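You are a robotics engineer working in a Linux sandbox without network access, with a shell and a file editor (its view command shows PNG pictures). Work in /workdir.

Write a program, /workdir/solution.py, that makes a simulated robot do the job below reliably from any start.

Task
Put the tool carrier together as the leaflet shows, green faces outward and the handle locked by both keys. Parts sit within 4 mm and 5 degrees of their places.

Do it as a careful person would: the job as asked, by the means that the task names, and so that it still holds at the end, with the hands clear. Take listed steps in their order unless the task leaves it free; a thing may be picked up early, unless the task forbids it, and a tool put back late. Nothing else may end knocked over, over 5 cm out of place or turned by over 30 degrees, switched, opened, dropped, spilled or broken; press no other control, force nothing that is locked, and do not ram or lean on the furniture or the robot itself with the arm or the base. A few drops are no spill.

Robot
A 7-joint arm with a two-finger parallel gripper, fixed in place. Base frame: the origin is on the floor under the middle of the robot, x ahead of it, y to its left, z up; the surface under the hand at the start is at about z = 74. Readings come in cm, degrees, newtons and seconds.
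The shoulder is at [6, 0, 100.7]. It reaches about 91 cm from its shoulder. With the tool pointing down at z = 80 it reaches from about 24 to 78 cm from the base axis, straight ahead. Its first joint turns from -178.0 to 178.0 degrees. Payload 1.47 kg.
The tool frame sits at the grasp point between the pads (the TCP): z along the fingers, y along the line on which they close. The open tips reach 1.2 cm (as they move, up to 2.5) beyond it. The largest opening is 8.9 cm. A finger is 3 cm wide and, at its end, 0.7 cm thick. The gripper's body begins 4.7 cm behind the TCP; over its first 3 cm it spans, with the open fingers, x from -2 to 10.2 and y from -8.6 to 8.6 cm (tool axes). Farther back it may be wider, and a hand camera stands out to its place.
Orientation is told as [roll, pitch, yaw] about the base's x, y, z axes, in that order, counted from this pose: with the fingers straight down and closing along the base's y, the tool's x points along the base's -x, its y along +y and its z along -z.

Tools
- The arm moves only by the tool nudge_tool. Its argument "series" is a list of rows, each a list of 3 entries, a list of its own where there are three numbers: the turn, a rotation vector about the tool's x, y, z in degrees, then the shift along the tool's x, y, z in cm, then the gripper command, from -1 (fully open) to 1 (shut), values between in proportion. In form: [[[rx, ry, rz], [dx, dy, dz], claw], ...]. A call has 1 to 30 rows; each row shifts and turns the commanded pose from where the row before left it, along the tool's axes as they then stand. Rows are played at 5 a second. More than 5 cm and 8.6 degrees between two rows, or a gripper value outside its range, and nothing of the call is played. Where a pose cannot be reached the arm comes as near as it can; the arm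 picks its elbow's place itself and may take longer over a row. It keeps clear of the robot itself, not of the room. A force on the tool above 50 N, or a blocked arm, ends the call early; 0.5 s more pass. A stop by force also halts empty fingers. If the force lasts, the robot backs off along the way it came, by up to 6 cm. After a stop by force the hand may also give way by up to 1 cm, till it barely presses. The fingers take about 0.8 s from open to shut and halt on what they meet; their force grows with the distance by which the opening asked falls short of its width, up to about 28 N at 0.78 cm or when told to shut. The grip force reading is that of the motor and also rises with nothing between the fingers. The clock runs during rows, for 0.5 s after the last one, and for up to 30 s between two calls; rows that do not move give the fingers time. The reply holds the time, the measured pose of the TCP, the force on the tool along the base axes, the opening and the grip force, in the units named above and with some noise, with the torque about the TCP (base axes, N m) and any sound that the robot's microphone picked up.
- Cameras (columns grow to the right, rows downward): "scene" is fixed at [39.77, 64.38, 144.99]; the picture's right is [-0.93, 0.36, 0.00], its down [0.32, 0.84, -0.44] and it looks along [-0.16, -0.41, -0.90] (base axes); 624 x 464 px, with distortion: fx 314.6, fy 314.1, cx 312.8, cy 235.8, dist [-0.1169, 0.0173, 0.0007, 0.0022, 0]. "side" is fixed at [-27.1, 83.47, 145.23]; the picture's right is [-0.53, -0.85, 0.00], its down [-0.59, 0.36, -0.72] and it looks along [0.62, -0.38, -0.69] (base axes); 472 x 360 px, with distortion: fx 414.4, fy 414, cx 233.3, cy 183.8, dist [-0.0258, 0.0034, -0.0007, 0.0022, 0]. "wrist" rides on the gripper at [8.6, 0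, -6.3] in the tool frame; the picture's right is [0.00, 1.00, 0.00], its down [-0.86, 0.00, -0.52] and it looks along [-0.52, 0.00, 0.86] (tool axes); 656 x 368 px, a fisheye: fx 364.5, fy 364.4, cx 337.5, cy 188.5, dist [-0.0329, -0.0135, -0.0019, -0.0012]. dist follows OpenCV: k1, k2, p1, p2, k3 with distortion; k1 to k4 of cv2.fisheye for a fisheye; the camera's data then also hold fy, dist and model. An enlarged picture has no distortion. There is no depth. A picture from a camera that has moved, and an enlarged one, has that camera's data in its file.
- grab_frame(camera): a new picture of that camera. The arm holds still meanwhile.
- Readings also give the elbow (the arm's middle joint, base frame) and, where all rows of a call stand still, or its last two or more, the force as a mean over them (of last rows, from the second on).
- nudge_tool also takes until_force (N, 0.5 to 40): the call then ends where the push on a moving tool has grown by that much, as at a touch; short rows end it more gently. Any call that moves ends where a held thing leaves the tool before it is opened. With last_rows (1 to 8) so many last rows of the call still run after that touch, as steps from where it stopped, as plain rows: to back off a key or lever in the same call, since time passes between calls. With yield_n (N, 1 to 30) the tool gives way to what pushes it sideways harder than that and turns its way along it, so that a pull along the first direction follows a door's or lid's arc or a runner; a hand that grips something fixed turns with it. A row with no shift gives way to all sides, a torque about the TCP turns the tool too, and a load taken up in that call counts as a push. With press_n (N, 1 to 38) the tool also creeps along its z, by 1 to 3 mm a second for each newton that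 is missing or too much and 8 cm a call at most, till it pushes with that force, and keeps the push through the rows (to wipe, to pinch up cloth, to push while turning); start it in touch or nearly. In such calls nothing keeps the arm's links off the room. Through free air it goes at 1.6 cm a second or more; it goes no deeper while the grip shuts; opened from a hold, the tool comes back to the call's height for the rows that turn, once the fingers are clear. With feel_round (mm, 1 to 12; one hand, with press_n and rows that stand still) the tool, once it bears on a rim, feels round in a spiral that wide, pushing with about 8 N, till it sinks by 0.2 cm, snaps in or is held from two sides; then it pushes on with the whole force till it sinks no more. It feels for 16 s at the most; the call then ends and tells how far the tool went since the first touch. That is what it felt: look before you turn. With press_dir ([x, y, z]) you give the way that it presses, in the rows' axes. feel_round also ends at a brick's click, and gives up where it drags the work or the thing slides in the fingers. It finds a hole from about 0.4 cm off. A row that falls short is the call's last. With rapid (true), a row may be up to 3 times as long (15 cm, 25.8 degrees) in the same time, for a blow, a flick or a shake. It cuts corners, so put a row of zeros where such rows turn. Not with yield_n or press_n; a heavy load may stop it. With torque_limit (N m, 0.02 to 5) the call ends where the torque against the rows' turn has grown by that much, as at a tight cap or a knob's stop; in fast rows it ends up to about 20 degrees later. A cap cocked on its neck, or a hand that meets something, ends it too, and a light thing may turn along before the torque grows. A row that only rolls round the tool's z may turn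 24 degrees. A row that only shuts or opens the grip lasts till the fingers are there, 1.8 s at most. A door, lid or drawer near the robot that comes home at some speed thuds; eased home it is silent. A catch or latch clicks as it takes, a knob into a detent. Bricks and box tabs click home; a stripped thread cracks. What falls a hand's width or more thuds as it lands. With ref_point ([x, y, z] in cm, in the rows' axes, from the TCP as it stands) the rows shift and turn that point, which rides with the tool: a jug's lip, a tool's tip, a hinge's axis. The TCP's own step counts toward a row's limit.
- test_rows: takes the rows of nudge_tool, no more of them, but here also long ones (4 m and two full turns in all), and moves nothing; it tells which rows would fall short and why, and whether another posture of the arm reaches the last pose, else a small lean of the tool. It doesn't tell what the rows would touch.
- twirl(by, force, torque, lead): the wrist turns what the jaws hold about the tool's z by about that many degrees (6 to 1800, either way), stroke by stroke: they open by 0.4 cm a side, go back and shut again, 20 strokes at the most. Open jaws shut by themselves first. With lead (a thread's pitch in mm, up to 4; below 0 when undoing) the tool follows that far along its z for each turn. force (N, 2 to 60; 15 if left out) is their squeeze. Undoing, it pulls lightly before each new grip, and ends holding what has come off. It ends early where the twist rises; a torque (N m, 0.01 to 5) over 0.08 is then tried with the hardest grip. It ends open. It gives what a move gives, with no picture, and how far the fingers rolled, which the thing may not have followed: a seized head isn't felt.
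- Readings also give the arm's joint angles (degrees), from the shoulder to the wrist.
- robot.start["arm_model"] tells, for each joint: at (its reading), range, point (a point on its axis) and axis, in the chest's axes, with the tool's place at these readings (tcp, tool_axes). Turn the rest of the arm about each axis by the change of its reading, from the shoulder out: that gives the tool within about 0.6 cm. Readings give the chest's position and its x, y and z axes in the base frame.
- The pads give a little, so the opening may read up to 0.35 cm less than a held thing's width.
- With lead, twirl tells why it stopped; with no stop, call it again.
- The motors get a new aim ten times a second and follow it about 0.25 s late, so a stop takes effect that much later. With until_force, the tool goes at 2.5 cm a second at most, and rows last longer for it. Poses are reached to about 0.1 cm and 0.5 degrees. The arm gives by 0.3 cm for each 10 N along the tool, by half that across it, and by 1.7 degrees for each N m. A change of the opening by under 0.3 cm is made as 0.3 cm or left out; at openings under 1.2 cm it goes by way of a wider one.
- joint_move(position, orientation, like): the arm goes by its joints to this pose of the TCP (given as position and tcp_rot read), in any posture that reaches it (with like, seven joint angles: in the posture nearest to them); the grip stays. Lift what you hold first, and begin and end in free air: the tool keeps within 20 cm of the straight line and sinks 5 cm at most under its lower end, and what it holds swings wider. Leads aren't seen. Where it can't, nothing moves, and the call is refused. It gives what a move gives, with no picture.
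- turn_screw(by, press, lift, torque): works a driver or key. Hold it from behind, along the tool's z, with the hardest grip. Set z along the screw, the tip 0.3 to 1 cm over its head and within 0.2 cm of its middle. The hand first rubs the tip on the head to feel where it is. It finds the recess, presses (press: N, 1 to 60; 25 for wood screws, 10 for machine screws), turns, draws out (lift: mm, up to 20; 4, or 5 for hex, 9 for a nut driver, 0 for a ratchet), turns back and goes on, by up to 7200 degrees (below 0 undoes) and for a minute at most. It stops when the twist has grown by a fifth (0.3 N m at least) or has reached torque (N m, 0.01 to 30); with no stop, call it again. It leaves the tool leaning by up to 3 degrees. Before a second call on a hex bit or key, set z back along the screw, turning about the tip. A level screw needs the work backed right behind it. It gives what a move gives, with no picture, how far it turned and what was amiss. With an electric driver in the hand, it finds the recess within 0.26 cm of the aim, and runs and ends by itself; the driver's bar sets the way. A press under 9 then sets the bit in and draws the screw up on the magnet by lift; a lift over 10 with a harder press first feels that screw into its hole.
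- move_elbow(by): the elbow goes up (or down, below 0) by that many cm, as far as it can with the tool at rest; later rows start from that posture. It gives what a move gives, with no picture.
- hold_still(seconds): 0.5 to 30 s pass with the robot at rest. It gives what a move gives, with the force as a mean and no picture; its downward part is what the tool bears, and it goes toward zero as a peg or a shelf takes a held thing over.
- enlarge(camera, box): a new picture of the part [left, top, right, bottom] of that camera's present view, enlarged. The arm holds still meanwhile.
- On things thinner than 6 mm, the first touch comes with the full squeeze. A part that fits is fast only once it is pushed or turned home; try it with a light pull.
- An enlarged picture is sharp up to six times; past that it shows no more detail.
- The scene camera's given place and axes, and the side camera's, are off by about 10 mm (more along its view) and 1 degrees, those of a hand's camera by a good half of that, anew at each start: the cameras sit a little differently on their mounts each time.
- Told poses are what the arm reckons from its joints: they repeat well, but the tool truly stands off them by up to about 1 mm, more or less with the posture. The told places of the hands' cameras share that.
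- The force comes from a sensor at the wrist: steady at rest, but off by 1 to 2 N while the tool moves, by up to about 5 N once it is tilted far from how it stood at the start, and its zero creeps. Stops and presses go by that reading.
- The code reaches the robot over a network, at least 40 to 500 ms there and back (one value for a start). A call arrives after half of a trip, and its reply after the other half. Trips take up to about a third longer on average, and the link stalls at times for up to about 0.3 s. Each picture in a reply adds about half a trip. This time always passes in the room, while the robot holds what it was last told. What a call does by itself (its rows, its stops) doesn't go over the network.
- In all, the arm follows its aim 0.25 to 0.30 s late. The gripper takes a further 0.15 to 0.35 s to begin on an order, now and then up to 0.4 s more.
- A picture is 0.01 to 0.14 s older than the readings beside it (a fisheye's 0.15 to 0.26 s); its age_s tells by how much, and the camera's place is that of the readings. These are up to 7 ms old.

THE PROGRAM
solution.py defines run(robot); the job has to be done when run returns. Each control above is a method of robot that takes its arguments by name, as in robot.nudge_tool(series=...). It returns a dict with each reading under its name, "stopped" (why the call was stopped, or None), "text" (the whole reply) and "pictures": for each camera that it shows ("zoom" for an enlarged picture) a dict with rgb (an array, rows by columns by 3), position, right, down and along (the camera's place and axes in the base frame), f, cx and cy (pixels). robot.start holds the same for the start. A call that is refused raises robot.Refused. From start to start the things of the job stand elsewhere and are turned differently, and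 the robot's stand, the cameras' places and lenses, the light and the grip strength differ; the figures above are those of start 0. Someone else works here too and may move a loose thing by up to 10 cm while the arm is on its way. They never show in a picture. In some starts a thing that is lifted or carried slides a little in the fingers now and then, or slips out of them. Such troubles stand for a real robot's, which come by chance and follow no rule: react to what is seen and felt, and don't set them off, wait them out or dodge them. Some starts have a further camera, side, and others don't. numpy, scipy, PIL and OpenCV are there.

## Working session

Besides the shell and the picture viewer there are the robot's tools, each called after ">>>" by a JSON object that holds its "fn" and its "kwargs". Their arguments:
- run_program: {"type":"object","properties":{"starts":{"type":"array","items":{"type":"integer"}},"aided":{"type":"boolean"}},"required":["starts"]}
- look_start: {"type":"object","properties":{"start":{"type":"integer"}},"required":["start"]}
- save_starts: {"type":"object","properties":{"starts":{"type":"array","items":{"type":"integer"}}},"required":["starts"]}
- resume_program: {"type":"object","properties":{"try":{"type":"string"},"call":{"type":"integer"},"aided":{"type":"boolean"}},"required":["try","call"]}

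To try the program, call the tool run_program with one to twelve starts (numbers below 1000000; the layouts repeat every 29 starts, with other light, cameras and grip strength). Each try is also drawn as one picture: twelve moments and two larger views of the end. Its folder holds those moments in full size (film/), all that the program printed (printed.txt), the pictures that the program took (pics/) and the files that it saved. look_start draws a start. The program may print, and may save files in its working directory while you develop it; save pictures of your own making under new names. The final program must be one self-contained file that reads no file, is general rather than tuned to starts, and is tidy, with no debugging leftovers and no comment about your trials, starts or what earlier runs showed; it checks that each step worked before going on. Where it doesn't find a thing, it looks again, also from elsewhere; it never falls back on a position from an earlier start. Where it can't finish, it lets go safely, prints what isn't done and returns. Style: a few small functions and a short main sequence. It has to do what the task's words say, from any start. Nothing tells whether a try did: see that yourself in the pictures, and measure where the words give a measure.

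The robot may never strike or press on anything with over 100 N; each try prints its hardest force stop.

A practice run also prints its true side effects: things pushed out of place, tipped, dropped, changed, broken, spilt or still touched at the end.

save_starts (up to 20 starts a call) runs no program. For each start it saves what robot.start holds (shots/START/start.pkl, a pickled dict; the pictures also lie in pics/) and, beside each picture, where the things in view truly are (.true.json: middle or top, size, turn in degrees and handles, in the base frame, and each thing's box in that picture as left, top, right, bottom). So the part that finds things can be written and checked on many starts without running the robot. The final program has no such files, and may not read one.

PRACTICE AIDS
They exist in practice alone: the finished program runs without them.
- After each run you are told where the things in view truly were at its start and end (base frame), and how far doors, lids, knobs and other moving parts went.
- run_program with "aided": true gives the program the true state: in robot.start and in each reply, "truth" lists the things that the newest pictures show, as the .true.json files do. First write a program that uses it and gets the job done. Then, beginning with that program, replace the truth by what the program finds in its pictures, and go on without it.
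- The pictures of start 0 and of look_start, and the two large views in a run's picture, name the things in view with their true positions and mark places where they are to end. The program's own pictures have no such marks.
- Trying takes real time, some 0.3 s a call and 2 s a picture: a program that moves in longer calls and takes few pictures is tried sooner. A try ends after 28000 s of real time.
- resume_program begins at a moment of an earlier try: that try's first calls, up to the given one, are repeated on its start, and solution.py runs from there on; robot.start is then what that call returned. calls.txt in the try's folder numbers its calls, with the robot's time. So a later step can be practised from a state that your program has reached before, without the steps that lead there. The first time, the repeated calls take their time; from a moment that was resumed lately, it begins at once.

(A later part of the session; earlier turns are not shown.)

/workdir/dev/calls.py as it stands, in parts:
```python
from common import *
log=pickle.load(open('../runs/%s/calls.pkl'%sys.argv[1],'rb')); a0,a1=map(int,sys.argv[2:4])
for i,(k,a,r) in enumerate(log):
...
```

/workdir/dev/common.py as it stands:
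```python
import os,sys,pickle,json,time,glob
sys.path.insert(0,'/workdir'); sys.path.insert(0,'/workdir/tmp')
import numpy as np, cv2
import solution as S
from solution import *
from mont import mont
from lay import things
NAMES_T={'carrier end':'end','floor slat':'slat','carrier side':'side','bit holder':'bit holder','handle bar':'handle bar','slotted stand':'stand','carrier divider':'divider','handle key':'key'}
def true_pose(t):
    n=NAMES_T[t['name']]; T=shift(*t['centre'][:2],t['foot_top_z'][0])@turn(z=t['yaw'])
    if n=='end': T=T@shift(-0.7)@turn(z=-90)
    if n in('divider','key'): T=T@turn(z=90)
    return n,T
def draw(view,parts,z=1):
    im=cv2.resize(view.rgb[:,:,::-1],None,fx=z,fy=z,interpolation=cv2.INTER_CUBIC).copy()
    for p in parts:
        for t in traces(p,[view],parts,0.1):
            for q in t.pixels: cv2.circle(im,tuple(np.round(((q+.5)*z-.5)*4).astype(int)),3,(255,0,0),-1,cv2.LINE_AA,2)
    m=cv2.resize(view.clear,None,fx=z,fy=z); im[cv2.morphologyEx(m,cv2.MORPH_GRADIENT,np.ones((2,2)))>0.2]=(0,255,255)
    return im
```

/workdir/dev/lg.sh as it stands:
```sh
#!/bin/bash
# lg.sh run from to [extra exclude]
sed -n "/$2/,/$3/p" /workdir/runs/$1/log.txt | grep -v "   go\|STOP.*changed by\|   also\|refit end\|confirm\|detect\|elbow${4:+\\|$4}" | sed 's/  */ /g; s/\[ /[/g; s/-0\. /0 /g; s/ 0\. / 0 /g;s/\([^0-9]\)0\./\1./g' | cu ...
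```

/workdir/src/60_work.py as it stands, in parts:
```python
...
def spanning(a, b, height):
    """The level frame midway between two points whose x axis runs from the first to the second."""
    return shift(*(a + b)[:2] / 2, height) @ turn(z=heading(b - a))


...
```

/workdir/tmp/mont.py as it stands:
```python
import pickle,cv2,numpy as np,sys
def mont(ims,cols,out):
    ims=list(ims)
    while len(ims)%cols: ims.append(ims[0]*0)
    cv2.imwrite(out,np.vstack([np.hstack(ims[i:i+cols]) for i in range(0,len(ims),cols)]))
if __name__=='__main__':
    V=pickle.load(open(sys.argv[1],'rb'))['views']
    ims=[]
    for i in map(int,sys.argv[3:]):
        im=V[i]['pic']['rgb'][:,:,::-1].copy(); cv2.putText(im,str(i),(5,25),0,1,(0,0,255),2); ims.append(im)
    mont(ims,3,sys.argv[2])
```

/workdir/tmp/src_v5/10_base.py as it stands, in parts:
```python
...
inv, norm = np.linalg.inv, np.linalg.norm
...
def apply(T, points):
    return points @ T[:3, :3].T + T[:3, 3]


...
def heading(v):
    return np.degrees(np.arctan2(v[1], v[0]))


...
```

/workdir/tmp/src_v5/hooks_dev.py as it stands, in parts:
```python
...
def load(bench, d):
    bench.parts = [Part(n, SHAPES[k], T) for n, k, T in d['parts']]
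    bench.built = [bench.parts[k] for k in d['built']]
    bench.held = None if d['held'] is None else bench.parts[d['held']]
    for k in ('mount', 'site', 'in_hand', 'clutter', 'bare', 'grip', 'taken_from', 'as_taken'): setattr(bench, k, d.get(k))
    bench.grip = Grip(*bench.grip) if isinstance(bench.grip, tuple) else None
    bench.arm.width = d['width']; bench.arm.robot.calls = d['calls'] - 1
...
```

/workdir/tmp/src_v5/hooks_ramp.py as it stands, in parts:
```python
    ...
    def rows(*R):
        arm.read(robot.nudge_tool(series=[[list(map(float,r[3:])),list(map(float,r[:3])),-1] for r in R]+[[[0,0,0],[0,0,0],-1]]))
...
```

View /workdir/runs/039_start21/film.png

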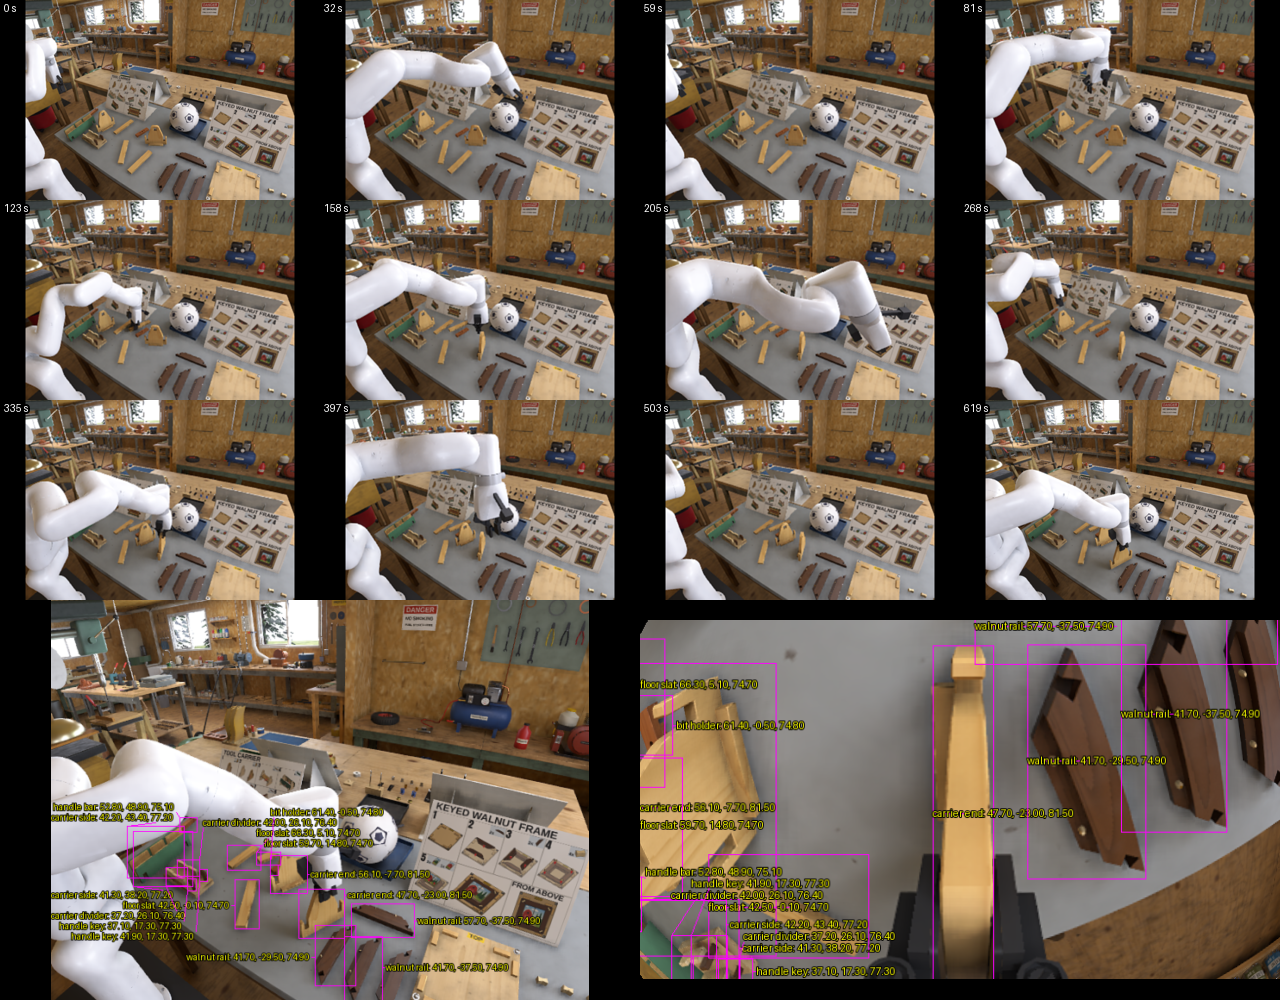

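```bash
cd /workdir; cat > dev/held.py <<'E'
# held.py run : for every hold, how far the true part lags behind the hand
import pickle,sys,numpy as np
from scipy.spatial.transform import Rotation as R
for run in sys.argv[1:]:
    log=pickle.load(open('/workdir/runs/%s/calls.pkl'%run,'rb')); ref=None; out=[]
    for i,(k,a,r) in enumerate(log):
        if k!='nudge_tool' or not r.get('truth'): continue
        shut=a['series'][-1][2]>0.99 and r['opening']>0.3
        p=np.array(r['position']); Q=R.from_euler('xyz',r['tcp_rot'],degrees=True)
        if ref is None and shut:
            c=[t for t in r['truth'] if any(w in t['name'] for w in('carrier end','slat','side','divider','holder','bar','handle key'))]
            want={1.4:'end',3.0:'slat',1.2:'side',0.8:'r',2.4:'holder',1.8:'bar'}
            w=want[min(want,key=lambda x:abs(x-r['opening']))]
            c=[t for t in c if w=='r' and ('divider' in t['name'] or 'key' in t['name']) or w!='r' and w in t['name']] or c
            t=min(c,key=lambda t:np.linalg.norm(p-t['centre'])); ref=(t['name'],Q.inv().apply(t['centre']-p)); rows=[]; i0=i+1; last=0
        if ref:
            e=p+Q.apply(ref[1]); c=[t for t in r['truth'] if t['name']==ref[0]]
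            if c:
                t=min(c,key=lambda t:np.linalg.norm(e-t['centre'])); d=(t['centre']-e)[2]
                if abs(d-last)>0.25 and (shut or r['opening']<0.3): rows.append('@%d(z%.0f):%.1f'%(i+1-i0,p[2]-74,d)); last=d
            if not shut:
                out.append('%s%s'%(ref[0].split()[-1],'' if not rows else '[%d '%i0+' '.join(rows)+(' OUT' if r['opening']<0.3 else '')+']')); ref=None
    print(run,' '.join(out))
E
python3 dev/held.py $(cd runs; ls -d 039* 029* 028* 027* 026* 025* 024* 2>/dev/null | while read d; do [ -f $d/calls.pkl ] && echo $d; done)
```

```text
024_start0 bar[5 @20(z15):-0.3 @138(z15):-0.6 @171(z15):-0.8 @192(z14):-1.2] key key
025_start1 slat
025_start3 slat end end slat slat
025_start4 slat end end[73 @2(z16):-0.5]
025_start5 slat end end slat slat slat end side side divider divider holder bar[285 @56(z14):0.3 @62(z15):-0.0]
026_start1 slat slat end end slat slat[137 @3(z21):-0.5] slat[161 @2(z24):-0.4 @6(z8):1.1] end side side
026_start3 end end slat slat[102 @5(z8):1.0] slat end side side divider divider holder bar key key key key
026_start4 slat end end slat slat slat end side side[190 @45(z8):0.3]
026_start6 slat end end slat slat slat
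026_start7 slat slat end end slat slat slat end
026_start8 slat slat end end slat slat slat end side side divider divider
027_start1 slat slat end end slat[200 @2(z20):-0.4 @9(z4):-0.1] slat slat end side
027_start10 slat slat end end slat slat slat end side side divider divider holder bar[300 @2(z36):-1.2 @3(z15):-2.6 @11(z15):-2.9 @18(z15):-3.2 @26(z15):-3.5 @35(z15):-3.8 @40(z35):-4.3 @41(z6):-1.2 @43(z5):-0.7 @44(z4):-0.4 @45(z3):0.0] bar[398 @2(z33):-0.8 @3(z15):-2.3 @15(z15):-2.7 @26(z15):-3.0 @33(z15):-3.2 @41(z6):-1.3 @43(z5):-0.8 @44(z4):-0.5 @45(z3):-0.1] bar[495 @1(z6):-1.2 @2(z33):-4.9 @3(z15):-5.9 @95(z19):-6.3 @96(z6):-1.3 @99(z5):-0.9 @100(z4):-0.5 @101(z3):-0.2]
027_start11 slat end end slat slat slat end side side divider divider holder bar[297 @37(z15):-0.3 @53(z15):-0.0] bar[416 @28(z15):-0.3 @52(z15):-1.1 @54(z20):-3.0 @55(z5):8.9 OUT]
027_start4 slat end end slat[96 @1(z5):-2.5 OUT] slat slat[167 @1(z6):-2.5 OUT] slat slat end side side divider divider holder[367 @2(z23):-20.2 OUT]
027_start6 slat end end slat slat slat end side side divider divider holder bar key key
027_start7 slat slat end end slat slat slat end side side divider divider holder bar key key
027_start8 slat slat end end slat slat slat end side side divider divider holder bar[299 @2(z24):-0.3 @12(z15):-0.6 @27(z15):-0.9 @40(z22):-1.4 @43(z5):-0.8 @44(z4):-0.5 @45(z3):-0.1] bar[393 @2(z24):-0.3 @18(z15):-0.6 @27(z3):-0.1] bar[471 @2(z24):-0.6 @21(z15):-0.9 @40(z5):-1.3 @43(z5):-0.9 @44(z4):-0.4 @45(z3):-0.1]
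028_start1 slat end end slat slat[118 @2(z27):-0.4] slat end side[185 @2(z15):-0.9 @5(z11):-0.6 @8(z10):-0.3] side[208 @2(z21):-17.7 OUT]
028_start10 slat slat end end slat slat slat end side side divider divider holder bar bar bar bar[489 @5(z13):-0.3]
028_start11 slat end end slat slat slat end side side divider divider holder bar bar bar[455 @8(z13):-0.4 @17(z13):-0.1] bar key key
028_start4 slat end end slat[97 @2(z16):-12.4 OUT] slat slat slat end side side divider[287 @2(z16):-10.1 OUT] divider
028_start8 slat slat end end slat slat slat end side side divider divider holder bar bar bar[411 @9(z13):-0.3] bar key key key
029_start10 slat holder end end slat slat slat end side side divider divider holder bar bar bar[410 @9(z14):-0.3]
029_start11 slat end end slat slat slat end side side divider divider holder bar bar bar
029_start12 slat end end slat slat slat end side side divider divider holder bar bar bar[393 @3(z14):0.3 @39(z14):-0.0]
029_start14 holder end end slat slat[117 @2(z21):-0.3] slat end side[174 @2(z15):-0.5] side[223 @2(z15):-0.5] divider divider holder bar bar key key
029_start8 slat slat end end slat slat slat end side side divider divider holder bar bar bar[406 @19(z13):0.3 @31(z14):0.0]
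039_start15 slat slat end end slat slat slat end
039_start16 slat end[57 @1(z16):-0.5] end slat slat slat end side side divider divider[248 @2(z13):-0.3] holder bar bar key key
039_start17 slat end end slat slat slat end end side[191 @10(z7):-0.3] side divider divider holder bar bar key key[380 @1(z10):-2.5 OUT] key
039_start19 slat end end slat slat[120 @2(z21):-0.4] slat end side side divider divider holder bar bar key key
039_start20 slat end end slat slat slat slat slat end side end side end end end side side divider divider holder bar bar key key
039_start21 slat end[56 @2(z16):-2.5 @7(z20):-6.8 OUT] end end[126 @1(z16):-2.4 @5(z15):-1.5 @6(z15):-1.2] end
```

```bash
cd /workdir; dev/lg.sh 039_start15 "== state 2" "TROUBLE 4 the slat was not" | head -90
```

```text
== state 2 call 102 time 218.80 cpu 17
true_end [.01 -.08 .01 .03 0 .13]
pick slat .18 [-4.18 0 3.04] [. 0 1.] [. 0 1.] 3.90 0 [51.17 58.2 77.04 123.56 -9.17 -6.08] [26.93 61.36 78.26 83.9 -10.94 1.17]
 sight slat .85 [.04 -.02 0 0 0 -.18] #11
 grip 3.00 3.00 [.4 .5 .6]
 measure .77 [.02 0 -.01 0 -.14 -.01] carrier [.02 -.03 -.01 0 . .18] #12
 truth floor slat [.11 .05 .07] tilt 0 z [.11 .03]
 lower [-.06 .05 -.04 .2 .23 -.16] [.4 .1 -.1]
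 measure .69 [.02 -.01 -.01 0 -.12 0 ] carrier [-.02 .05 -.02 0 .01 -.17] #13
 truth floor slat [.09 0 .02] tilt 0 z [.06 -.01]
 lower [.03 .01 .06 -.2 .12 0 ] [.2 0 .5]
 refit slat 39.32 53.00 42.56 49.00 [-.24 0 0 0 1.68 .28] 
 inspect slat .75 moved [.15 0 0 0 0 -.11] off [-.17 -.01 0 0 0 -.12] #14
== state 3 call 123 time 266.80 cpu 18
pick slat .75 [-4.18 0 3.49] [. 0 1.] [. 0 1.] 5.00 0 [79.77 52.21 77.49 -123.97 9.12 -6.15] [27.23 58.35 79.48 83.62 -10.93 1.22]
 sight slat .85 [.18 .06 0 0 0 -.02] #15
 grip 3.00 3.00 [.1 .3 .3]
 measure .79 [.05 -.03 0 0 -.14 .02] carrier [-.04 -.04 0 . 0 -.06] #16
 truth floor slat [.07 .04 .07] tilt 0 z [.1 .05]
 lower [-.06 .01 .08 .1 .14 .02] [.1 0 .3]
 measure .74 [-.01 -.02 -.02 0 -.07 .02] carrier [-.01 -.01 -.01 0 0 .14] #17
 truth floor slat [.19 .01 .05] tilt 0 z [.06 .04]
 lower [-.07 .02 .01 .1 .07 -.12] [.4 0 .1]
 refit slat 59.14 70.40 21.00 37.00 [-.12 -.19 .8 0 2.08 .34] 
 inspect slat .77 moved [.06 .01 .01 0 0 -.24] off [-.13 -.07 0 . 0 -.15] #18
== state 4 call 147 time 321.60 cpu 19
pick slat .78 [-4.18 0 3.49] [. 0 1.] [. 0 1.] 5.00 0 [12.01 52.92 77.47 16.08 -3.05 10.57] [33.87 65.78 79.48 -103.03 10.72 -2.48]
 sight slat .85 [.02 .04 0 0 0 .21] #19
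 grip 3.00 3.00 [.2 .2 .6]
 measure .81 [-.05 .02 -.01 0 .06 -.01] carrier [-.02 -.03 0 0 0 .05] #20
 truth floor slat [-.03 .02 .05] tilt 0 z [.1 .11]
 lower [-.02 .02 .12 .2 -.26 .17] [. .3 .1]
 measure .80 [-.06 .01 -.04 0 -.07 .01] carrier [.06 0 0 0 0 -.13] #21
 truth floor slat [.05 .01 .13] tilt 0 z [.05 .1 ]
 lower [-.03 -.02 -.04 .19 -.13 -.18] [.2 .3 0 ]
 refit slat 7.00 12.00 4.40 8.40 [-.01 0 -.17 0 -.87 -.16] 
 inspect slat .79 moved [-.02 .07 0 0 0 -.16] off [.05 .05 0 0 0 -.24] #22
== state 5 call 169 time 369.70 cpu 20
true_end [0 -.37 -.02 .01 0 -.01]
 grip 1.40 1.40 [. .5 .3]
 refit slat 6.17 20.00 15.56 20.00 [.02 .01 .43 0 1.66 .15] TAKEN
 inspect slat .74 moved [-.14 .03 .42 0 1.67 .11] off [.11 .09 .43 .01 1.66 -.24] #23
TROUBLE 4 the slat does not sit in its place
== state T1 call 182 time 394.30 cpu 20
tour 2 call 220
mount [.27 -.04 .36 .06 -.11 -.22] 14
 refit slat 4 8 5.00 9.00 [-.02 -.04 .15 0 -.23 0 ] 
 inspect slat .82 moved [-.03 -.03 .01 0 0 -.05] off [-.01 -.07 0 .01 0 -.27] #24
== state 4 call 224 time 488.10 cpu 25
pick slat 1.57 [-4.18 0 3.49] [. 0 1.] [. 0 1.] 5.00 0 [33.89 65.77 79.21 -102.87 12.34 -2.83] [34.06 65.83 79.47 -103.17 10.71 -2.51]
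 sight slat .73 [.45 -.07 .01 .01 0 -.2 ] #25
 grip .00 3.00 [-.6 .3 2.2]
TROUBLE 4 the slat is not in the fingers
== state T2 call 231 time 502.90 cpu 25
tour 3 call 270
mount [.23 -.03 .4 .07 -.06 -.24] 13
 refit slat 51.83 122.20 63.39 99.20 [.02 -1.09 .09 0 .36 -.37] 
 inspect slat .44 moved [-.03 .06 0 0 0 .29] off [.01 -.11 .01 .01 0 .55] #26
== state 4 call 274 time 600.80 cpu 32
TROUBLE 4 the slat was not found
```

```bash
cd /workdir; grep -A16 "true_end \[ 0.*-0.37\|true_end \[-0.*-0.37" runs/039_start15/log.txt | cut -c1-150; cd dev; python3 - <<'E'
import pickle,numpy as np
log=pickle.load(open('../runs/039_start15/calls.pkl','rb'))
for i in (168,170,171,172,173,174,175,176,181):
    k,a,r=log[i]; print(i+1,k,r.get('position'),r.get('ft_force'),[(t['name'][-4:],t['centre'],t['tilt']) for t in r['truth'] if 'slat' in t['name'] or 'end' in t['name']])
E
python3 snap.py 039_start15 22 -22 23 -23 25 26
```

```text
true_end [-0.   -0.37 -0.02  0.01  0.   -0.01]
   go [ 0.04 -0.06 -0.03  0.22 -0.19 -0.16] [-0.3  0.4  0.3] 
   go [-0.    0.07 -0.01  0.12 -0.19 -0.16] [-0.2  0.2  0.2] 
  grip 1.40 1.40 [0.  0.5 0.3]
   go [-0.03 -0.02  0.16  0.13 -0.   -0.15] [-0.1  0.   0. ] 
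   go [ 0.02 -0.02  0.01  0.13 -0.   -0.15] [0.1 0.  0.3] 
   go [ 0.04 -0.03  0.02  0.    0.1  -0.  ] [0.1 0.3 0. ] 
   go [-0.02 -0.02 -0.02 -0.   -0.1   0.  ] [0.  0.2 0.2] 
   refit end 4 8 4 8 [-0. -0.  0.  0.  0.  0.] 
   refit slat 6.17 20.00 15.56 20.00 [0.02 0.01 0.43 0.   1.66 0.15] TAKEN
   also end 0.79 moved [ 0.02 -0.   -0.01 -0.03  0.   -0.07] off [ 0.    0.01  0.    0.   -0.01 -0.16]
   also end 0.78 moved [ 0.01  0.03 -0.01 -0.01 -0.    0.06] off [ 0.    0.01  0.01 -0.04  0.01 -0.03]
   also slat 0.82 moved [ 0.02 -0.02 -0.01 -0.   -0.   -0.01] off [-0.01  0.1   0.   -0.01 -0.   -0.26]
   also slat 0.81 moved [ 0.02 -0.01 -0.01 -0.01 -0.   -0.01] off [ 0.02 -0.06  0.    0.01 -0.   -0.25]
  inspect slat 0.74 moved [-0.14  0.03  0.42  0.    1.67  0.11] off [ 0.11  0.09  0.43  0.01  1.66 -0.24] #23
TROUBLE 4 the slat does not sit in its place
== state T1 call 182 time 394.30 cpu 20
169 enlarge None None [(' end', [56.1, 39.9, 81.5], 0), (' end', [62.3, 23.5, 81.5], 0), ('slat', [59.2, 31.6, 75.9], 0), ('slat', [56.4, 30.4, 75.9], 0), ('slat', [62.1, 32.8, 75.9], 0)]
171 nudge_tool [62.63, 22.89, 88.54] [-0.3, 0.4, 0.3] [(' end', [56.1, 39.9, 81.5], 0), (' end', [62.3, 23.5, 81.5], 0), ('slat', [59.2, 31.6, 75.9], 0), ('slat', [56.4, 30.4, 75.9], 0), ('slat', [62.1, 32.8, 75.9], 0)]
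172 nudge_tool [62.64, 22.75, 87.52] [-0.2, 0.2, 0.2] [(' end', [56.1, 39.9, 81.5], 0), (' end', [62.3, 23.5, 81.5], 0), ('slat', [59.2, 31.6, 75.9], 0), ('slat', [56.4, 30.4, 75.9], 0), ('slat', [62.1, 32.8, 75.9], 0)]
173 nudge_tool [62.64, 22.76, 87.53] [0.0, 0.5, 0.3] [(' end', [56.1, 39.9, 81.5], 0), (' end', [62.4, 23.5, 81.5], 1), ('slat', [59.2, 31.6, 75.9], 0), ('slat', [56.4, 30.4, 75.9], 0), ('slat', [62.1, 32.7, 75.9], 0)]
174 nudge_tool [62.45, 23.18, 87.54] [-0.1, 0.0, 0.0] [(' end', [56.1, 39.9, 81.5], 0), (' end', [62.2, 23.9, 81.6], 1), ('slat', [59.1, 32.0, 75.9], 0), ('slat', [56.2, 30.8, 75.9], 0), ('slat', [62.0, 33.0, 75.9], 0)]
175 nudge_tool [62.5, 23.2, 87.49] [0.1, 0.0, 0.3] [(' end', [56.1, 39.9, 81.5], 0), (' end', [62.3, 23.9, 81.5], 1), ('slat', [59.2, 32.0, 75.9], 0), ('slat', [56.3, 30.8, 75.9], 0), ('slat', [62.0, 33.1, 75.9], 0)]
176 nudge_tool [62.5, 23.18, 87.63] [-0.1, 0.2, 0.5] [(' end', [56.1, 39.9, 81.5], 0), (' end', [62.2, 24.0, 81.5], 0), ('slat', [59.2, 32.0, 75.9], 0), ('slat', [56.3, 30.8, 75.9], 0), ('slat', [62.0, 33.1, 75.9], 0)]
177 nudge_tool [62.53, 23.22, 89.61] [0.1, 0.3, 0.0] [(' end', [56.1, 39.9, 81.5], 0), (' end', [62.2, 24.0, 81.5], 0), ('slat', [59.2, 32.0, 75.9], 0), ('slat', [56.3, 30.8, 75.9], 0), ('slat', [62.0, 33.1, 75.9], 0)]
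182 enlarge None None [(' end', [56.1, 39.9, 81.5], 0), (' end', [62.2, 24.0, 81.5], 0), ('slat', [59.2, 32.0, 75.9], 0), ('slat', [56.3, 30.8, 75.9], 0), ('slat', [62.0, 33.1, 75.9], 0)]
```

View /workdir/tmp/m.png

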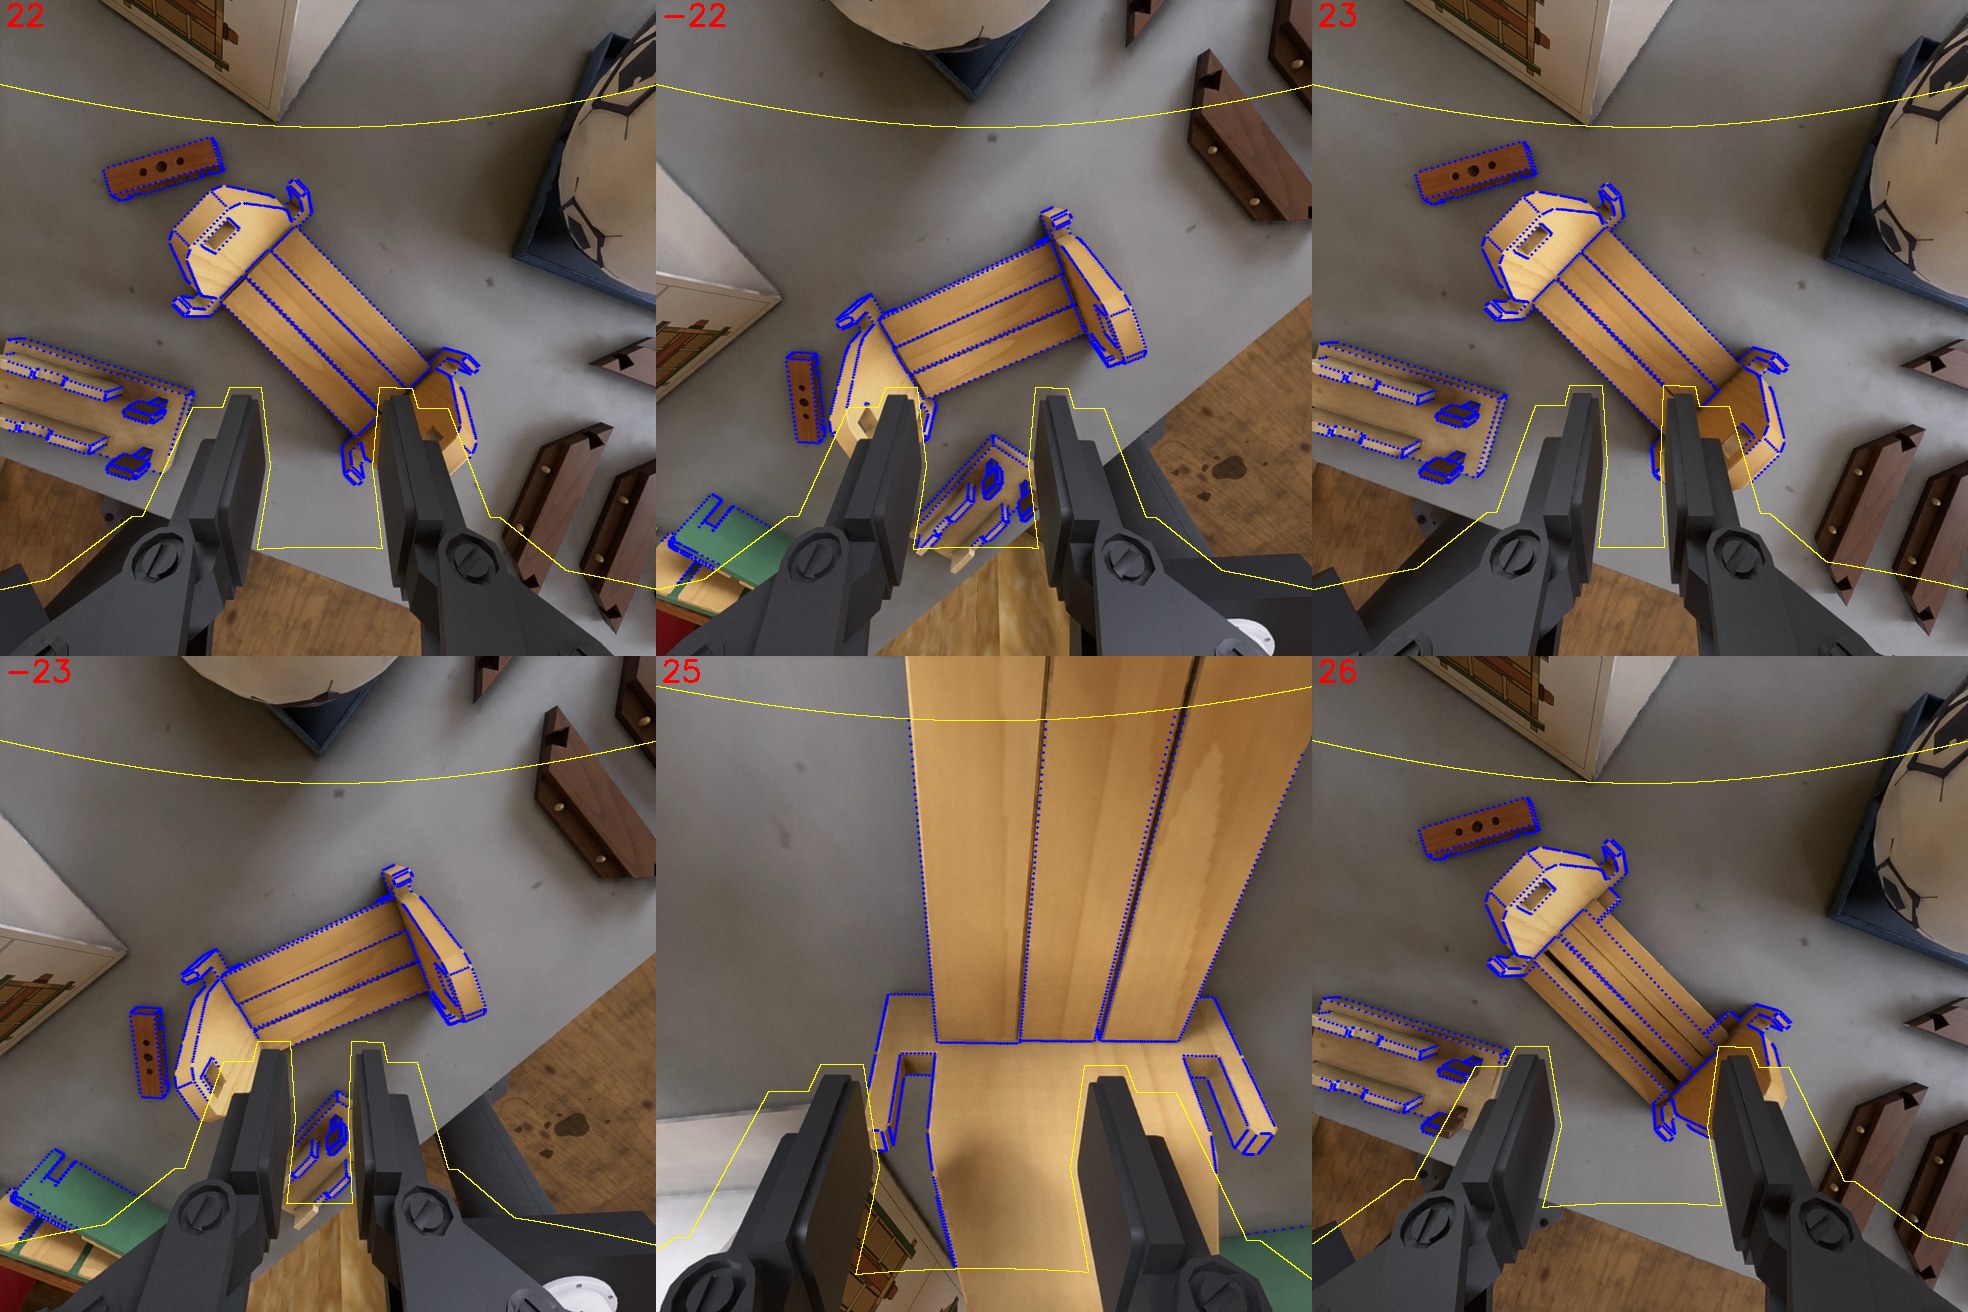

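```bash
cd /workdir; dev/lg.sh 039_start20 "== state 1" "== state 3" "sight\|  grip" | head -64
```

```text
== state 1 call 73 time 170.30 cpu 17
pick end .08 [.86 0 13.91] [. 0 1.] [. 0 1.] 3.40 0 [27.57 70.74 87.88 -56.22 -16.61 -11.13] [55.08 61.78 87.92 1.21 .48 -19.99]
 measure .86 [-.11 .01 .02 .15 .18 -.01] carrier [-.04 0 0 . 0 .06] #7
 truth carrier end [.19 .02 .09] tilt 0 z [.01 .08]
 lower [.02 0 .1 .12 -.11 -.17] [-.3 -.5 .3]
 inspect end .86 moved [.05 .03 -.02 .1 0 -.22] off [. -.14 .02 .04 0 -.38] #8
== state 2 call 91 time 209.30 cpu 17
true_end [-.01 .01 .03 0 0 -.42]
pick slat .14 [4.18 0 3.04] [. 0 1.] [. 0 1.] 5.00 0 [28.3 54.48 77.02 -142.46 6.7 -8.72] [50.28 62.95 78.22 -83.82 10.94 1.18]
 measure .37 [. -.03 -.01 0 -.05 0 ] carrier [.01 .08 -.01 0 0 .01] #10
 truth floor slat [5.86 .05 .1 ] tilt 0 z [.05 .04]
 lower [-.02 -.11 10.81 -.1 .15 -.09] [.1 -.1 .7]
 measure .36 [0 -.02 -.01 0 -.03 0 ] carrier [.01 .02 0 0 0 -.1 ] #11
 truth floor slat [5.83 .06 .06] tilt 0 z [.08 .03]
 lower [-.04 -.08 10.8 -.1 .17 .12] [.4 -.2 .9]
TROUBLE 2 the slat did not go in
== state T1 call 108 time 247.60 cpu 18
 measure .48 [0 .05 -.01 0 -.06 -.01] carrier [.07 -.02 0 0 0 .03] #12
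 truth floor slat [5.83 -.04 .01] tilt 0 z [.03 .09]
 lower [-.01 -.07 .11 0 .04 .17] [-.3 -.5 .6]
tour 2 call 156
mount [.29 -.02 -.27 -.53 .16 .56] 14
 inspect end .85 moved [.01 -.01 .01 .06 0 .22] off [0 -.16 .03 .1 0 -.39] #13
== state 2 call 160 time 365.60 cpu 26
true_end [-.01 -.02 .02 .13 0 -.43]
parking 2.91 10
pick slat .38 [-4.18 0 3.04] [. 0 1.] [. 0 1.] 3.90 0 [26.54 52.53 77.03 39.64 -7.02 8.47] [27.8 54.82 77.04 0 0 11. ]
 measure .80 [.01 0 -.01 0 -.05 .01] carrier [0 0 . 0 0 .] #15
 truth floor slat [.24 -.01 0 ] tilt 0 z [.01 .09]
 lower [-.04 -.01 .03 .2 .05 -.22] [.4 -.2 .8]
pick slat .10 [-4.18 0 3.04] [. 0 1.] [. 0 1.] 5.00 0 [27.8 54.82 77.04 0 0 11. ] [50.29 62.95 78.21 -83.85 10.94 1.18]
 measure .79 [.13 0 .05 0 -.19 -.01] carrier [-.05 .11 0 0 0 -.06] #17
 truth floor slat [.07 .08 .11] tilt 0 z [.13 .09]
 lower [.03 -.09 -.01 -.29 .09 -.14] [-.1 -.1 -.2]
 measure .74 [.1 0 .04 0 -.16 -.02] carrier [0 .02 -.01 0 0 .04] #18
 truth floor slat [.07 .05 .06] tilt 0 z [.07 .04]
 lower [-.01 -.03 .03 .2 .16 -.18] [-.5 .1 .1]
 refit slat 19.48 30.00 12.31 20.00 [-.02 .03 .35 0 .94 -.05] 
 inspect slat .76 moved [-.2 .11 0 0 0 .36] off [.14 0 . 0 0 .37] #19
== state 3 call 195 time 434.40 cpu 27
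== state 10 call 624 time 1410.40 cpu 57
pick handle bar .48 [-4.33 0 3.18] [. 0 1.] [. 0 1.] 3.80 0 [68.89 52.93 77.11 -20.4 -13.94 -37.5 ] [50.43 62.64 88.86 -82.08 -39.62 -5.51]
 measure .77 [. -.03 0 . .02 0 ] carrier [.04 .06 -.01 0 0 .07] #72
 truth handle bar [.21 .08 .1 ] tilt 0 z [.15 .05]
 bar 23.57 21.30 False 0 [. 0 .]
 slide 2.27 [-.01 -.03 -.08] force .24 [-.4 -.2 .5] [.09, .06, .02] False
 measure .73 [. -.05 0 . .03 .01] carrier [-.03 .01 -.01 0 0 -.1 ] #73
 truth handle bar [.16 .05 .05] tilt 0 z [.1 .1]
 bar 21.48 15.00 False 0 [-.4 -.2 .5]
 slide 6.48 [-.02 -.01 .02] force .09 [-.1 0 -1.4] [.12, .15, -.01] False
 measure .68 [. -.06 0 . .02 .02] carrier [.02 -.01 0 -.01 0 .1 ] #74
 truth handle bar [.2 .07 .13] tilt 0 z [.04 .13]
 bar 15.05 9.30 False 0 [-.5 -.2 -.9]
 slide 5.75 [-.02 -.01 -.04] force -.43 [.5 0 .5] [.11, .13, .01] False
 measure .67 [. -.03 0 . .03 .01] carrier [. .02 0 0 0 .05] #75
 truth handle bar [.2 .1 .03] tilt 0 z [.07 0 ]
 measure .80 [.01 -.03 .01 0 .04 -.02] carrier [-.02 -.02 -.01 0 0 -.06] #77
 truth handle bar [-.01 .16 .06] tilt 0 z [-.02 .05]
 bar 9.49 4.70 False 0 [. 0 .]
 slide 4.79 [. 0 .] force .29 [-.4 -.1 0 ] [.11, .1, .03] False
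 measure .80 [0 -.04 .01 0 .05 0 ] carrier [0 -.01 0 -.01 0 .09] #78
 truth handle bar [-.02 .18 .1 ] tilt 0 z [.01 .09]
 bar 4.70 2.70 False 0 [-.4 -.1 0 ]
 slide 2.00 [-.02 0 0 ] force -.34 [.4 0 .1] [.12, .19, .0] False
```

```bash
cd /workdir; dev/lg.sh 039_start20 "== state 5" "== state 6" "sight\|  grip\|wriggle" | head -75; cat runs/0{27,28,29,39}*/log.txt | grep "  sight" | awk '{n=$2; v=($3+0>0)?$3:$4; print n, v}' | sort -k2 -n | head -24 | tr '\n' ';'
```

```text
== state 5 call 239 time 528.20 cpu 29
true_end [.02 -.29 .02 .21 0 -.35]
 refit slat 4 8 4.52 9.00 [. .05 .18 0 -.53 .16] 
 inspect slat .80 moved [.07 .08 0 . -.01 -.16] off [-.01 0 0 0 .01 .03] #28
true_end [-.02 .03 0 .09 0 .21]
push_slat 4.55
pick side .00 [.44 0 6.36] [. 0 1.] [. 0 1.] 3.20 0 [78.35 64.77 80.3 -35.33 -5.8 -8.13] [47.52 68.7 80.33 -81.29 -9.88 -1.51]
 measure .92 [.06 -.01 .01 -.11 .05 .02] carrier [.03 .1 0 0 0 .14] #30
 truth carrier side [.14 .03 .05] tilt 0 z [.08 .11]
 lower [-.03 -.02 -.03 -.11 -.16 .04] [-.1 .1 -.5]
 measure .92 [.03 0 0 -.11 .03 .01] carrier [-.04 .01 -.01 0 0 -.02] #31
 truth carrier side [.13 0 .07] tilt 0 z [.01 .03]
 lower [-.04 -.01 2.98 -.11 -.08 -.05] [-.1 -.3 .7]
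 lower [.05 -.06 2.64 -.21 .02 .07] [.1 .1 1. ]
 lower [.06 -.1 2.64 -.31 .02 .19] [.2 -.5 1.7]
 lower [.25 -.24 2.64 -.5 .02 .12] [.4 0 1.4]
 measure .93 [.04 -.02 0 -.11 .04 .03] carrier [.05 -.24 .02 0 -.01 -.34] #32
 truth carrier side [.08 .08 .03] tilt 0 z [.04 .02]
 lower [.03 .06 1.6 -.3 -.08 .04] [.4 .1 -.6]
TROUBLE 5 the side did not go in
== state T2 call 278 time 615.40 cpu 31
 measure .83 [-.06 -.03 0 -.11 -.02 -.04] carrier [0 0 0 0 0 -.] #33
 truth carrier side [.21 .06 .08] tilt 0 z [0 .07]
 lower [.05 -.02 .1 .05 -.02 -.27] [-.2 .2 -.1]
tour 3 call 327
mount [.24 -.03 -.26 -.53 .23 .53] 14
 refit slat 23.50 32.00 36.96 56.20 [-.14 .22 .75 0 -.24 .44] 
 inspect slat .73 moved [-.06 .02 0 . .01 -.24] off [-.19 .06 0 -.01 0 .01] #34
== state 5 call 332 time 729.80 cpu 36
true_end [-.73 -.16 0 .16 0 -2. ]
 refit slat 29.03 52.80 30.40 49.40 [.13 -.04 .32 -.08 5.38 .08] 
 inspect slat .76 moved [-.05 -.34 0 0 0 1.73] off [.09 .07 0 0 0 -.37] #35
true_end [. .01 .01 .08 0 -.12]
push_slat 5.03
 refit slat 22.98 39.00 30.92 36.00 [.13 .1 .4 -.01 1.82 .1 ] 
 inspect slat .75 moved [. .02 -.01 0 0 .48] off [.07 .04 .01 0 0 .13] #36
push_slat 4.77
 refit slat 14.63 19.00 8.00 12.00 [0 -.05 -.05 0 .41 -.17] 
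 inspect slat .75 moved [-.01 -.04 -.01 0 0 -.12] off [.08 .05 .01 0 . .02] #37
pick side .00 [.44 0 6.36] [. 0 1.] [. 0 1.] 3.20 0 [78.43 64.63 80.28 -35.55 -5.84 -8.09] [47.8 68.49 80.31 -79.49 -9.83 -1.82]
 measure .92 [.03 -.07 .01 -.05 .05 .08] carrier [. .03 0 0 0 .18] #39
 truth carrier side [.1 .1 .1] tilt 0 z [.11 .1 ]
 lower [.01 0 .01 -.15 .02 .22] [.3 -.1 -.3]
 measure .92 [.01 -.06 0 -.06 .03 .03] carrier [-.06 .04 0 0 0 -.09] #40
 truth carrier side [.15 .05 .05] tilt 0 z [.05 .04]
 lower [-.02 -.06 2.98 -.16 0 .15] [.5 -.1 .9]
 lower [.03 -.04 2.64 -.16 0 .25] [.5 .2 1. ]
 lower [.1 -.06 2.64 -.16 0 .55] [.2 -.5 1.4]
 lower [.14 -.2 2.64 -.36 0 1.08] [1.5 .8 1.4]
 measure .92 [.03 -.07 .01 -.07 .04 .01] carrier [. .08 .01 0 . .34] #41
 truth carrier side [.09 .14 .08] tilt 0 z [.09 .08]
 lower [.03 .03 -.06 .03 .02 .06] [.3 -.1 -.2]
 measure .92 [.02 -.07 0 -.07 .03 .01] carrier [-.01 -.04 .01 0 0 .26] #42
 truth carrier side [.12 .15 .11] tilt 0 z [.11 .11]
 lower [.03 -.03 2.96 .03 -.1 -.2 ] [.2 -.4 .6]
 lower [.04 -.07 2.6 .13 0 -.32] [.2 -.5 1. ]
 lower [.13 -.14 2.61 .33 0 -.75] [.1 -.2 .9]
 lower [.11 -.31 2.61 .13 0 -1.22] [.9 .6 1.4]
TROUBLE 5 the side did not go in
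== state T3 call 397 time 896.10 cpu 39
 measure .89 [-.07 -.06 0 -.06 0 .01] carrier [0 0 . 0 0 .] #43
 truth carrier side [.26 .1 .08] tilt 0 z [.09 .06]
 lower [-.02 -.05 .08 -.11 .1 -.12] [.1 -.1 1.7]
tour 4 call 443
mount [.24 0 -.25 -.51 .24 .55] 14
 refit slat 41.20 53.20 12.65 16.80 [-.02 .28 .89 0 .74 .5 ] 
 inspect slat .75 moved [-.06 .01 -.01 0 . -.43] off [.05 -.14 .01 0 0 -1.93] #44
== state 5 call 448 time 1006.40 cpu 43
true_end [.31 .18 .02 0 . .71]
 refit slat 43.02 60.00 43.32 52.40 [-.05 .3 .96 0 -.6 .6 ] 
 inspect slat .71 moved [.1 .12 .01 0 .01 -.78] off [-.09 -.1 .01 0 -.01 -2.03] #45
true_end [-.24 -.12 0 .05 0 -.91]
 refit slat 13.80 17.80 9.99 14.00 [.02 .05 .17 0 1.98 -.38] 
 inspect slat .76 moved [-.09 -.12 0 0 0 .8 ] off [.15 -.26 .01 0 -.01 -2.96] #46
true_end [.29 -.06 .01 -.01 0 .27]
divider 0.57;divider 0.59;divider 0.61;handle 0.61;key 0.63;key 0.63;key 0.64;key 0.65;key 0.65;key 0.65;key 0.65;key 0.65;handle 0.67;key 0.67;key 0.67;key 0.69;handle 0.70;handle 0.70;handle 0.70;key 0.70;divider 0.71;divider 0.71;divider 0.71;key 0.71;
```

```bash
cd /workdir/dev; cat > rel.py <<'E'
# rel.py run call... : truth in the true carrier's frame
from common import *
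log=pickle.load(open('../runs/%s/calls.pkl'%sys.argv[1],'rb'))
for c in map(int,sys.argv[2:]):
    k,a,r=log[c-1]; T=r['truth']; e=[t for t in T if t['name']=='carrier end']
    if len(e)<2: print(c,'no ends'); continue
    F=spanning(np.array(e[0]['centre']),np.array(e[1]['centre']),74); h=heading(F[:,0])
    print(c,r.get('ft_force'),' '.join('%s%s y%.0f t%d'%(t['name'].split()[-1],apply(inv(F),np.array(t['centre'])).round(2).tolist(),(t['yaw']-h+45)%90-45,t['tilt']) for t in T if norm(apply(inv(F),np.array(t['centre']))[:2])<12.5).replace(', ',','))
E
grep -n "STOP" ../runs/039_start20/log.txt | sed -n 8,22p | cut -c1-40 | tr '\n' ' '; python3 rel.py 039_start20 239 252 264 265 266 267 268 270 272; python3 snap.py 039_start20 28 -28 31 32 40 42
```

```text
279:   STOP 271 stopped in row 22: the f 281:   STOP 272 stopped in row 4: the fo 289:   STOP 277 stopped in row 8: the fo 301:   STOP 284 stopped in row 8: the fo 385:   STOP 375 stopped in row 7: the fo 389:   STOP 377 stopped in row 3: the fo 392:   STOP 378 stopped in row 22: the f 394:   STOP 379 stopped in row 4: the fo 398:   STOP 381 stopped in row 3: the fo 413:   STOP 390 stopped in row 7: the fo 417:   STOP 392 stopped in row 3: the fo 420:   STOP 393 stopped in row 23: the f 422:   STOP 394 stopped in row 4: the fo 426:   STOP 396 stopped in row 4: the fo 548:   STOP 518 stopped in row 25: the f 239 None end[-8.74,0.0,7.5] y-1 t0 end[8.74,0.0,7.5] y-1 t0 slat[0.08,0.05,1.9] y0 t0 slat[0.13,3.08,1.9] y0 t0 slat[0.15,-3.14,1.9] y-1 t0
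252 None end[-8.58,0.0,7.5] y-0 t0 end[8.58,0.0,7.5] y1 t0 slat[-0.07,0.01,1.9] y1 t0 slat[-0.04,3.04,1.9] y-0 t0 slat[0.01,-3.18,1.9] y-0 t0
264 [0.0, 0.1, -0.3] end[-8.58,0.0,7.5] y1 t0 end[8.58,0.0,7.5] y1 t0 slat[-0.01,-0.07,1.9] y1 t0 slat[-0.04,3.04,1.9] y-0 t0 slat[0.01,-3.18,1.9] y-0 t0 side[0.09,-5.28,7.1] y-0 t0
265 [-0.1, 0.1, -0.4] end[-8.58,0.0,7.5] y1 t0 end[8.58,0.0,7.5] y1 t0 slat[-0.01,-0.07,1.9] y1 t0 slat[-0.04,3.04,1.9] y-0 t0 slat[0.01,-3.18,1.9] y-0 t0 side[0.09,-5.28,6.7] y-0 t0
266 [-0.1, -0.3, 0.7] end[-8.58,0.0,7.5] y1 t0 end[8.58,0.0,7.5] y1 t0 slat[-0.01,-0.07,1.9] y1 t0 slat[-0.04,3.04,1.9] y-0 t0 slat[0.01,-3.18,1.9] y-0 t0 side[0.09,-5.28,6.1] y-0 t0
267 [0.8, 0.9, -0.1] end[-8.63,0.0,7.5] y0 t0 end[8.63,0.0,7.5] y0 t0 slat[-0.06,-0.1,1.9] y0 t0 slat[-0.07,3.01,1.9] y0 t0 slat[-0.04,-3.2,1.9] y0 t0 side[-0.03,-5.23,5.9] y-1 t0
268 [0.1, 0.1, 1.0] end[-8.63,0.0,7.5] y0 t0 end[8.63,0.0,7.5] y0 t0 slat[-0.06,-0.1,1.9] y0 t0 slat[-0.07,3.01,1.9] y0 t0 slat[-0.04,-3.2,1.9] y0 t0 side[0.11,-5.26,5.8] y-1 t0
270 [0.2, -0.5, 1.7] end[-8.65,0.0,7.5] y1 t0 end[8.65,-0.0,7.5] y-0 t0 slat[0.0,-0.0,1.9] y1 t0 slat[-0.06,2.97,1.9] y1 t0 slat[0.06,-3.33,1.9] y-0 t1 side[0.11,-5.21,5.8] y1 t0
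272 [0.4, 0.0, 1.4] end[-8.67,0.0,7.5] y1 t0 end[8.67,0.0,7.5] y0 t0 slat[-0.07,0.01,1.9] y0 t0 slat[-0.16,3.07,1.9] y0 t0 slat[0.01,-3.4,1.9] y-1 t0 side[0.05,-5.28,5.8] y0 t0
```

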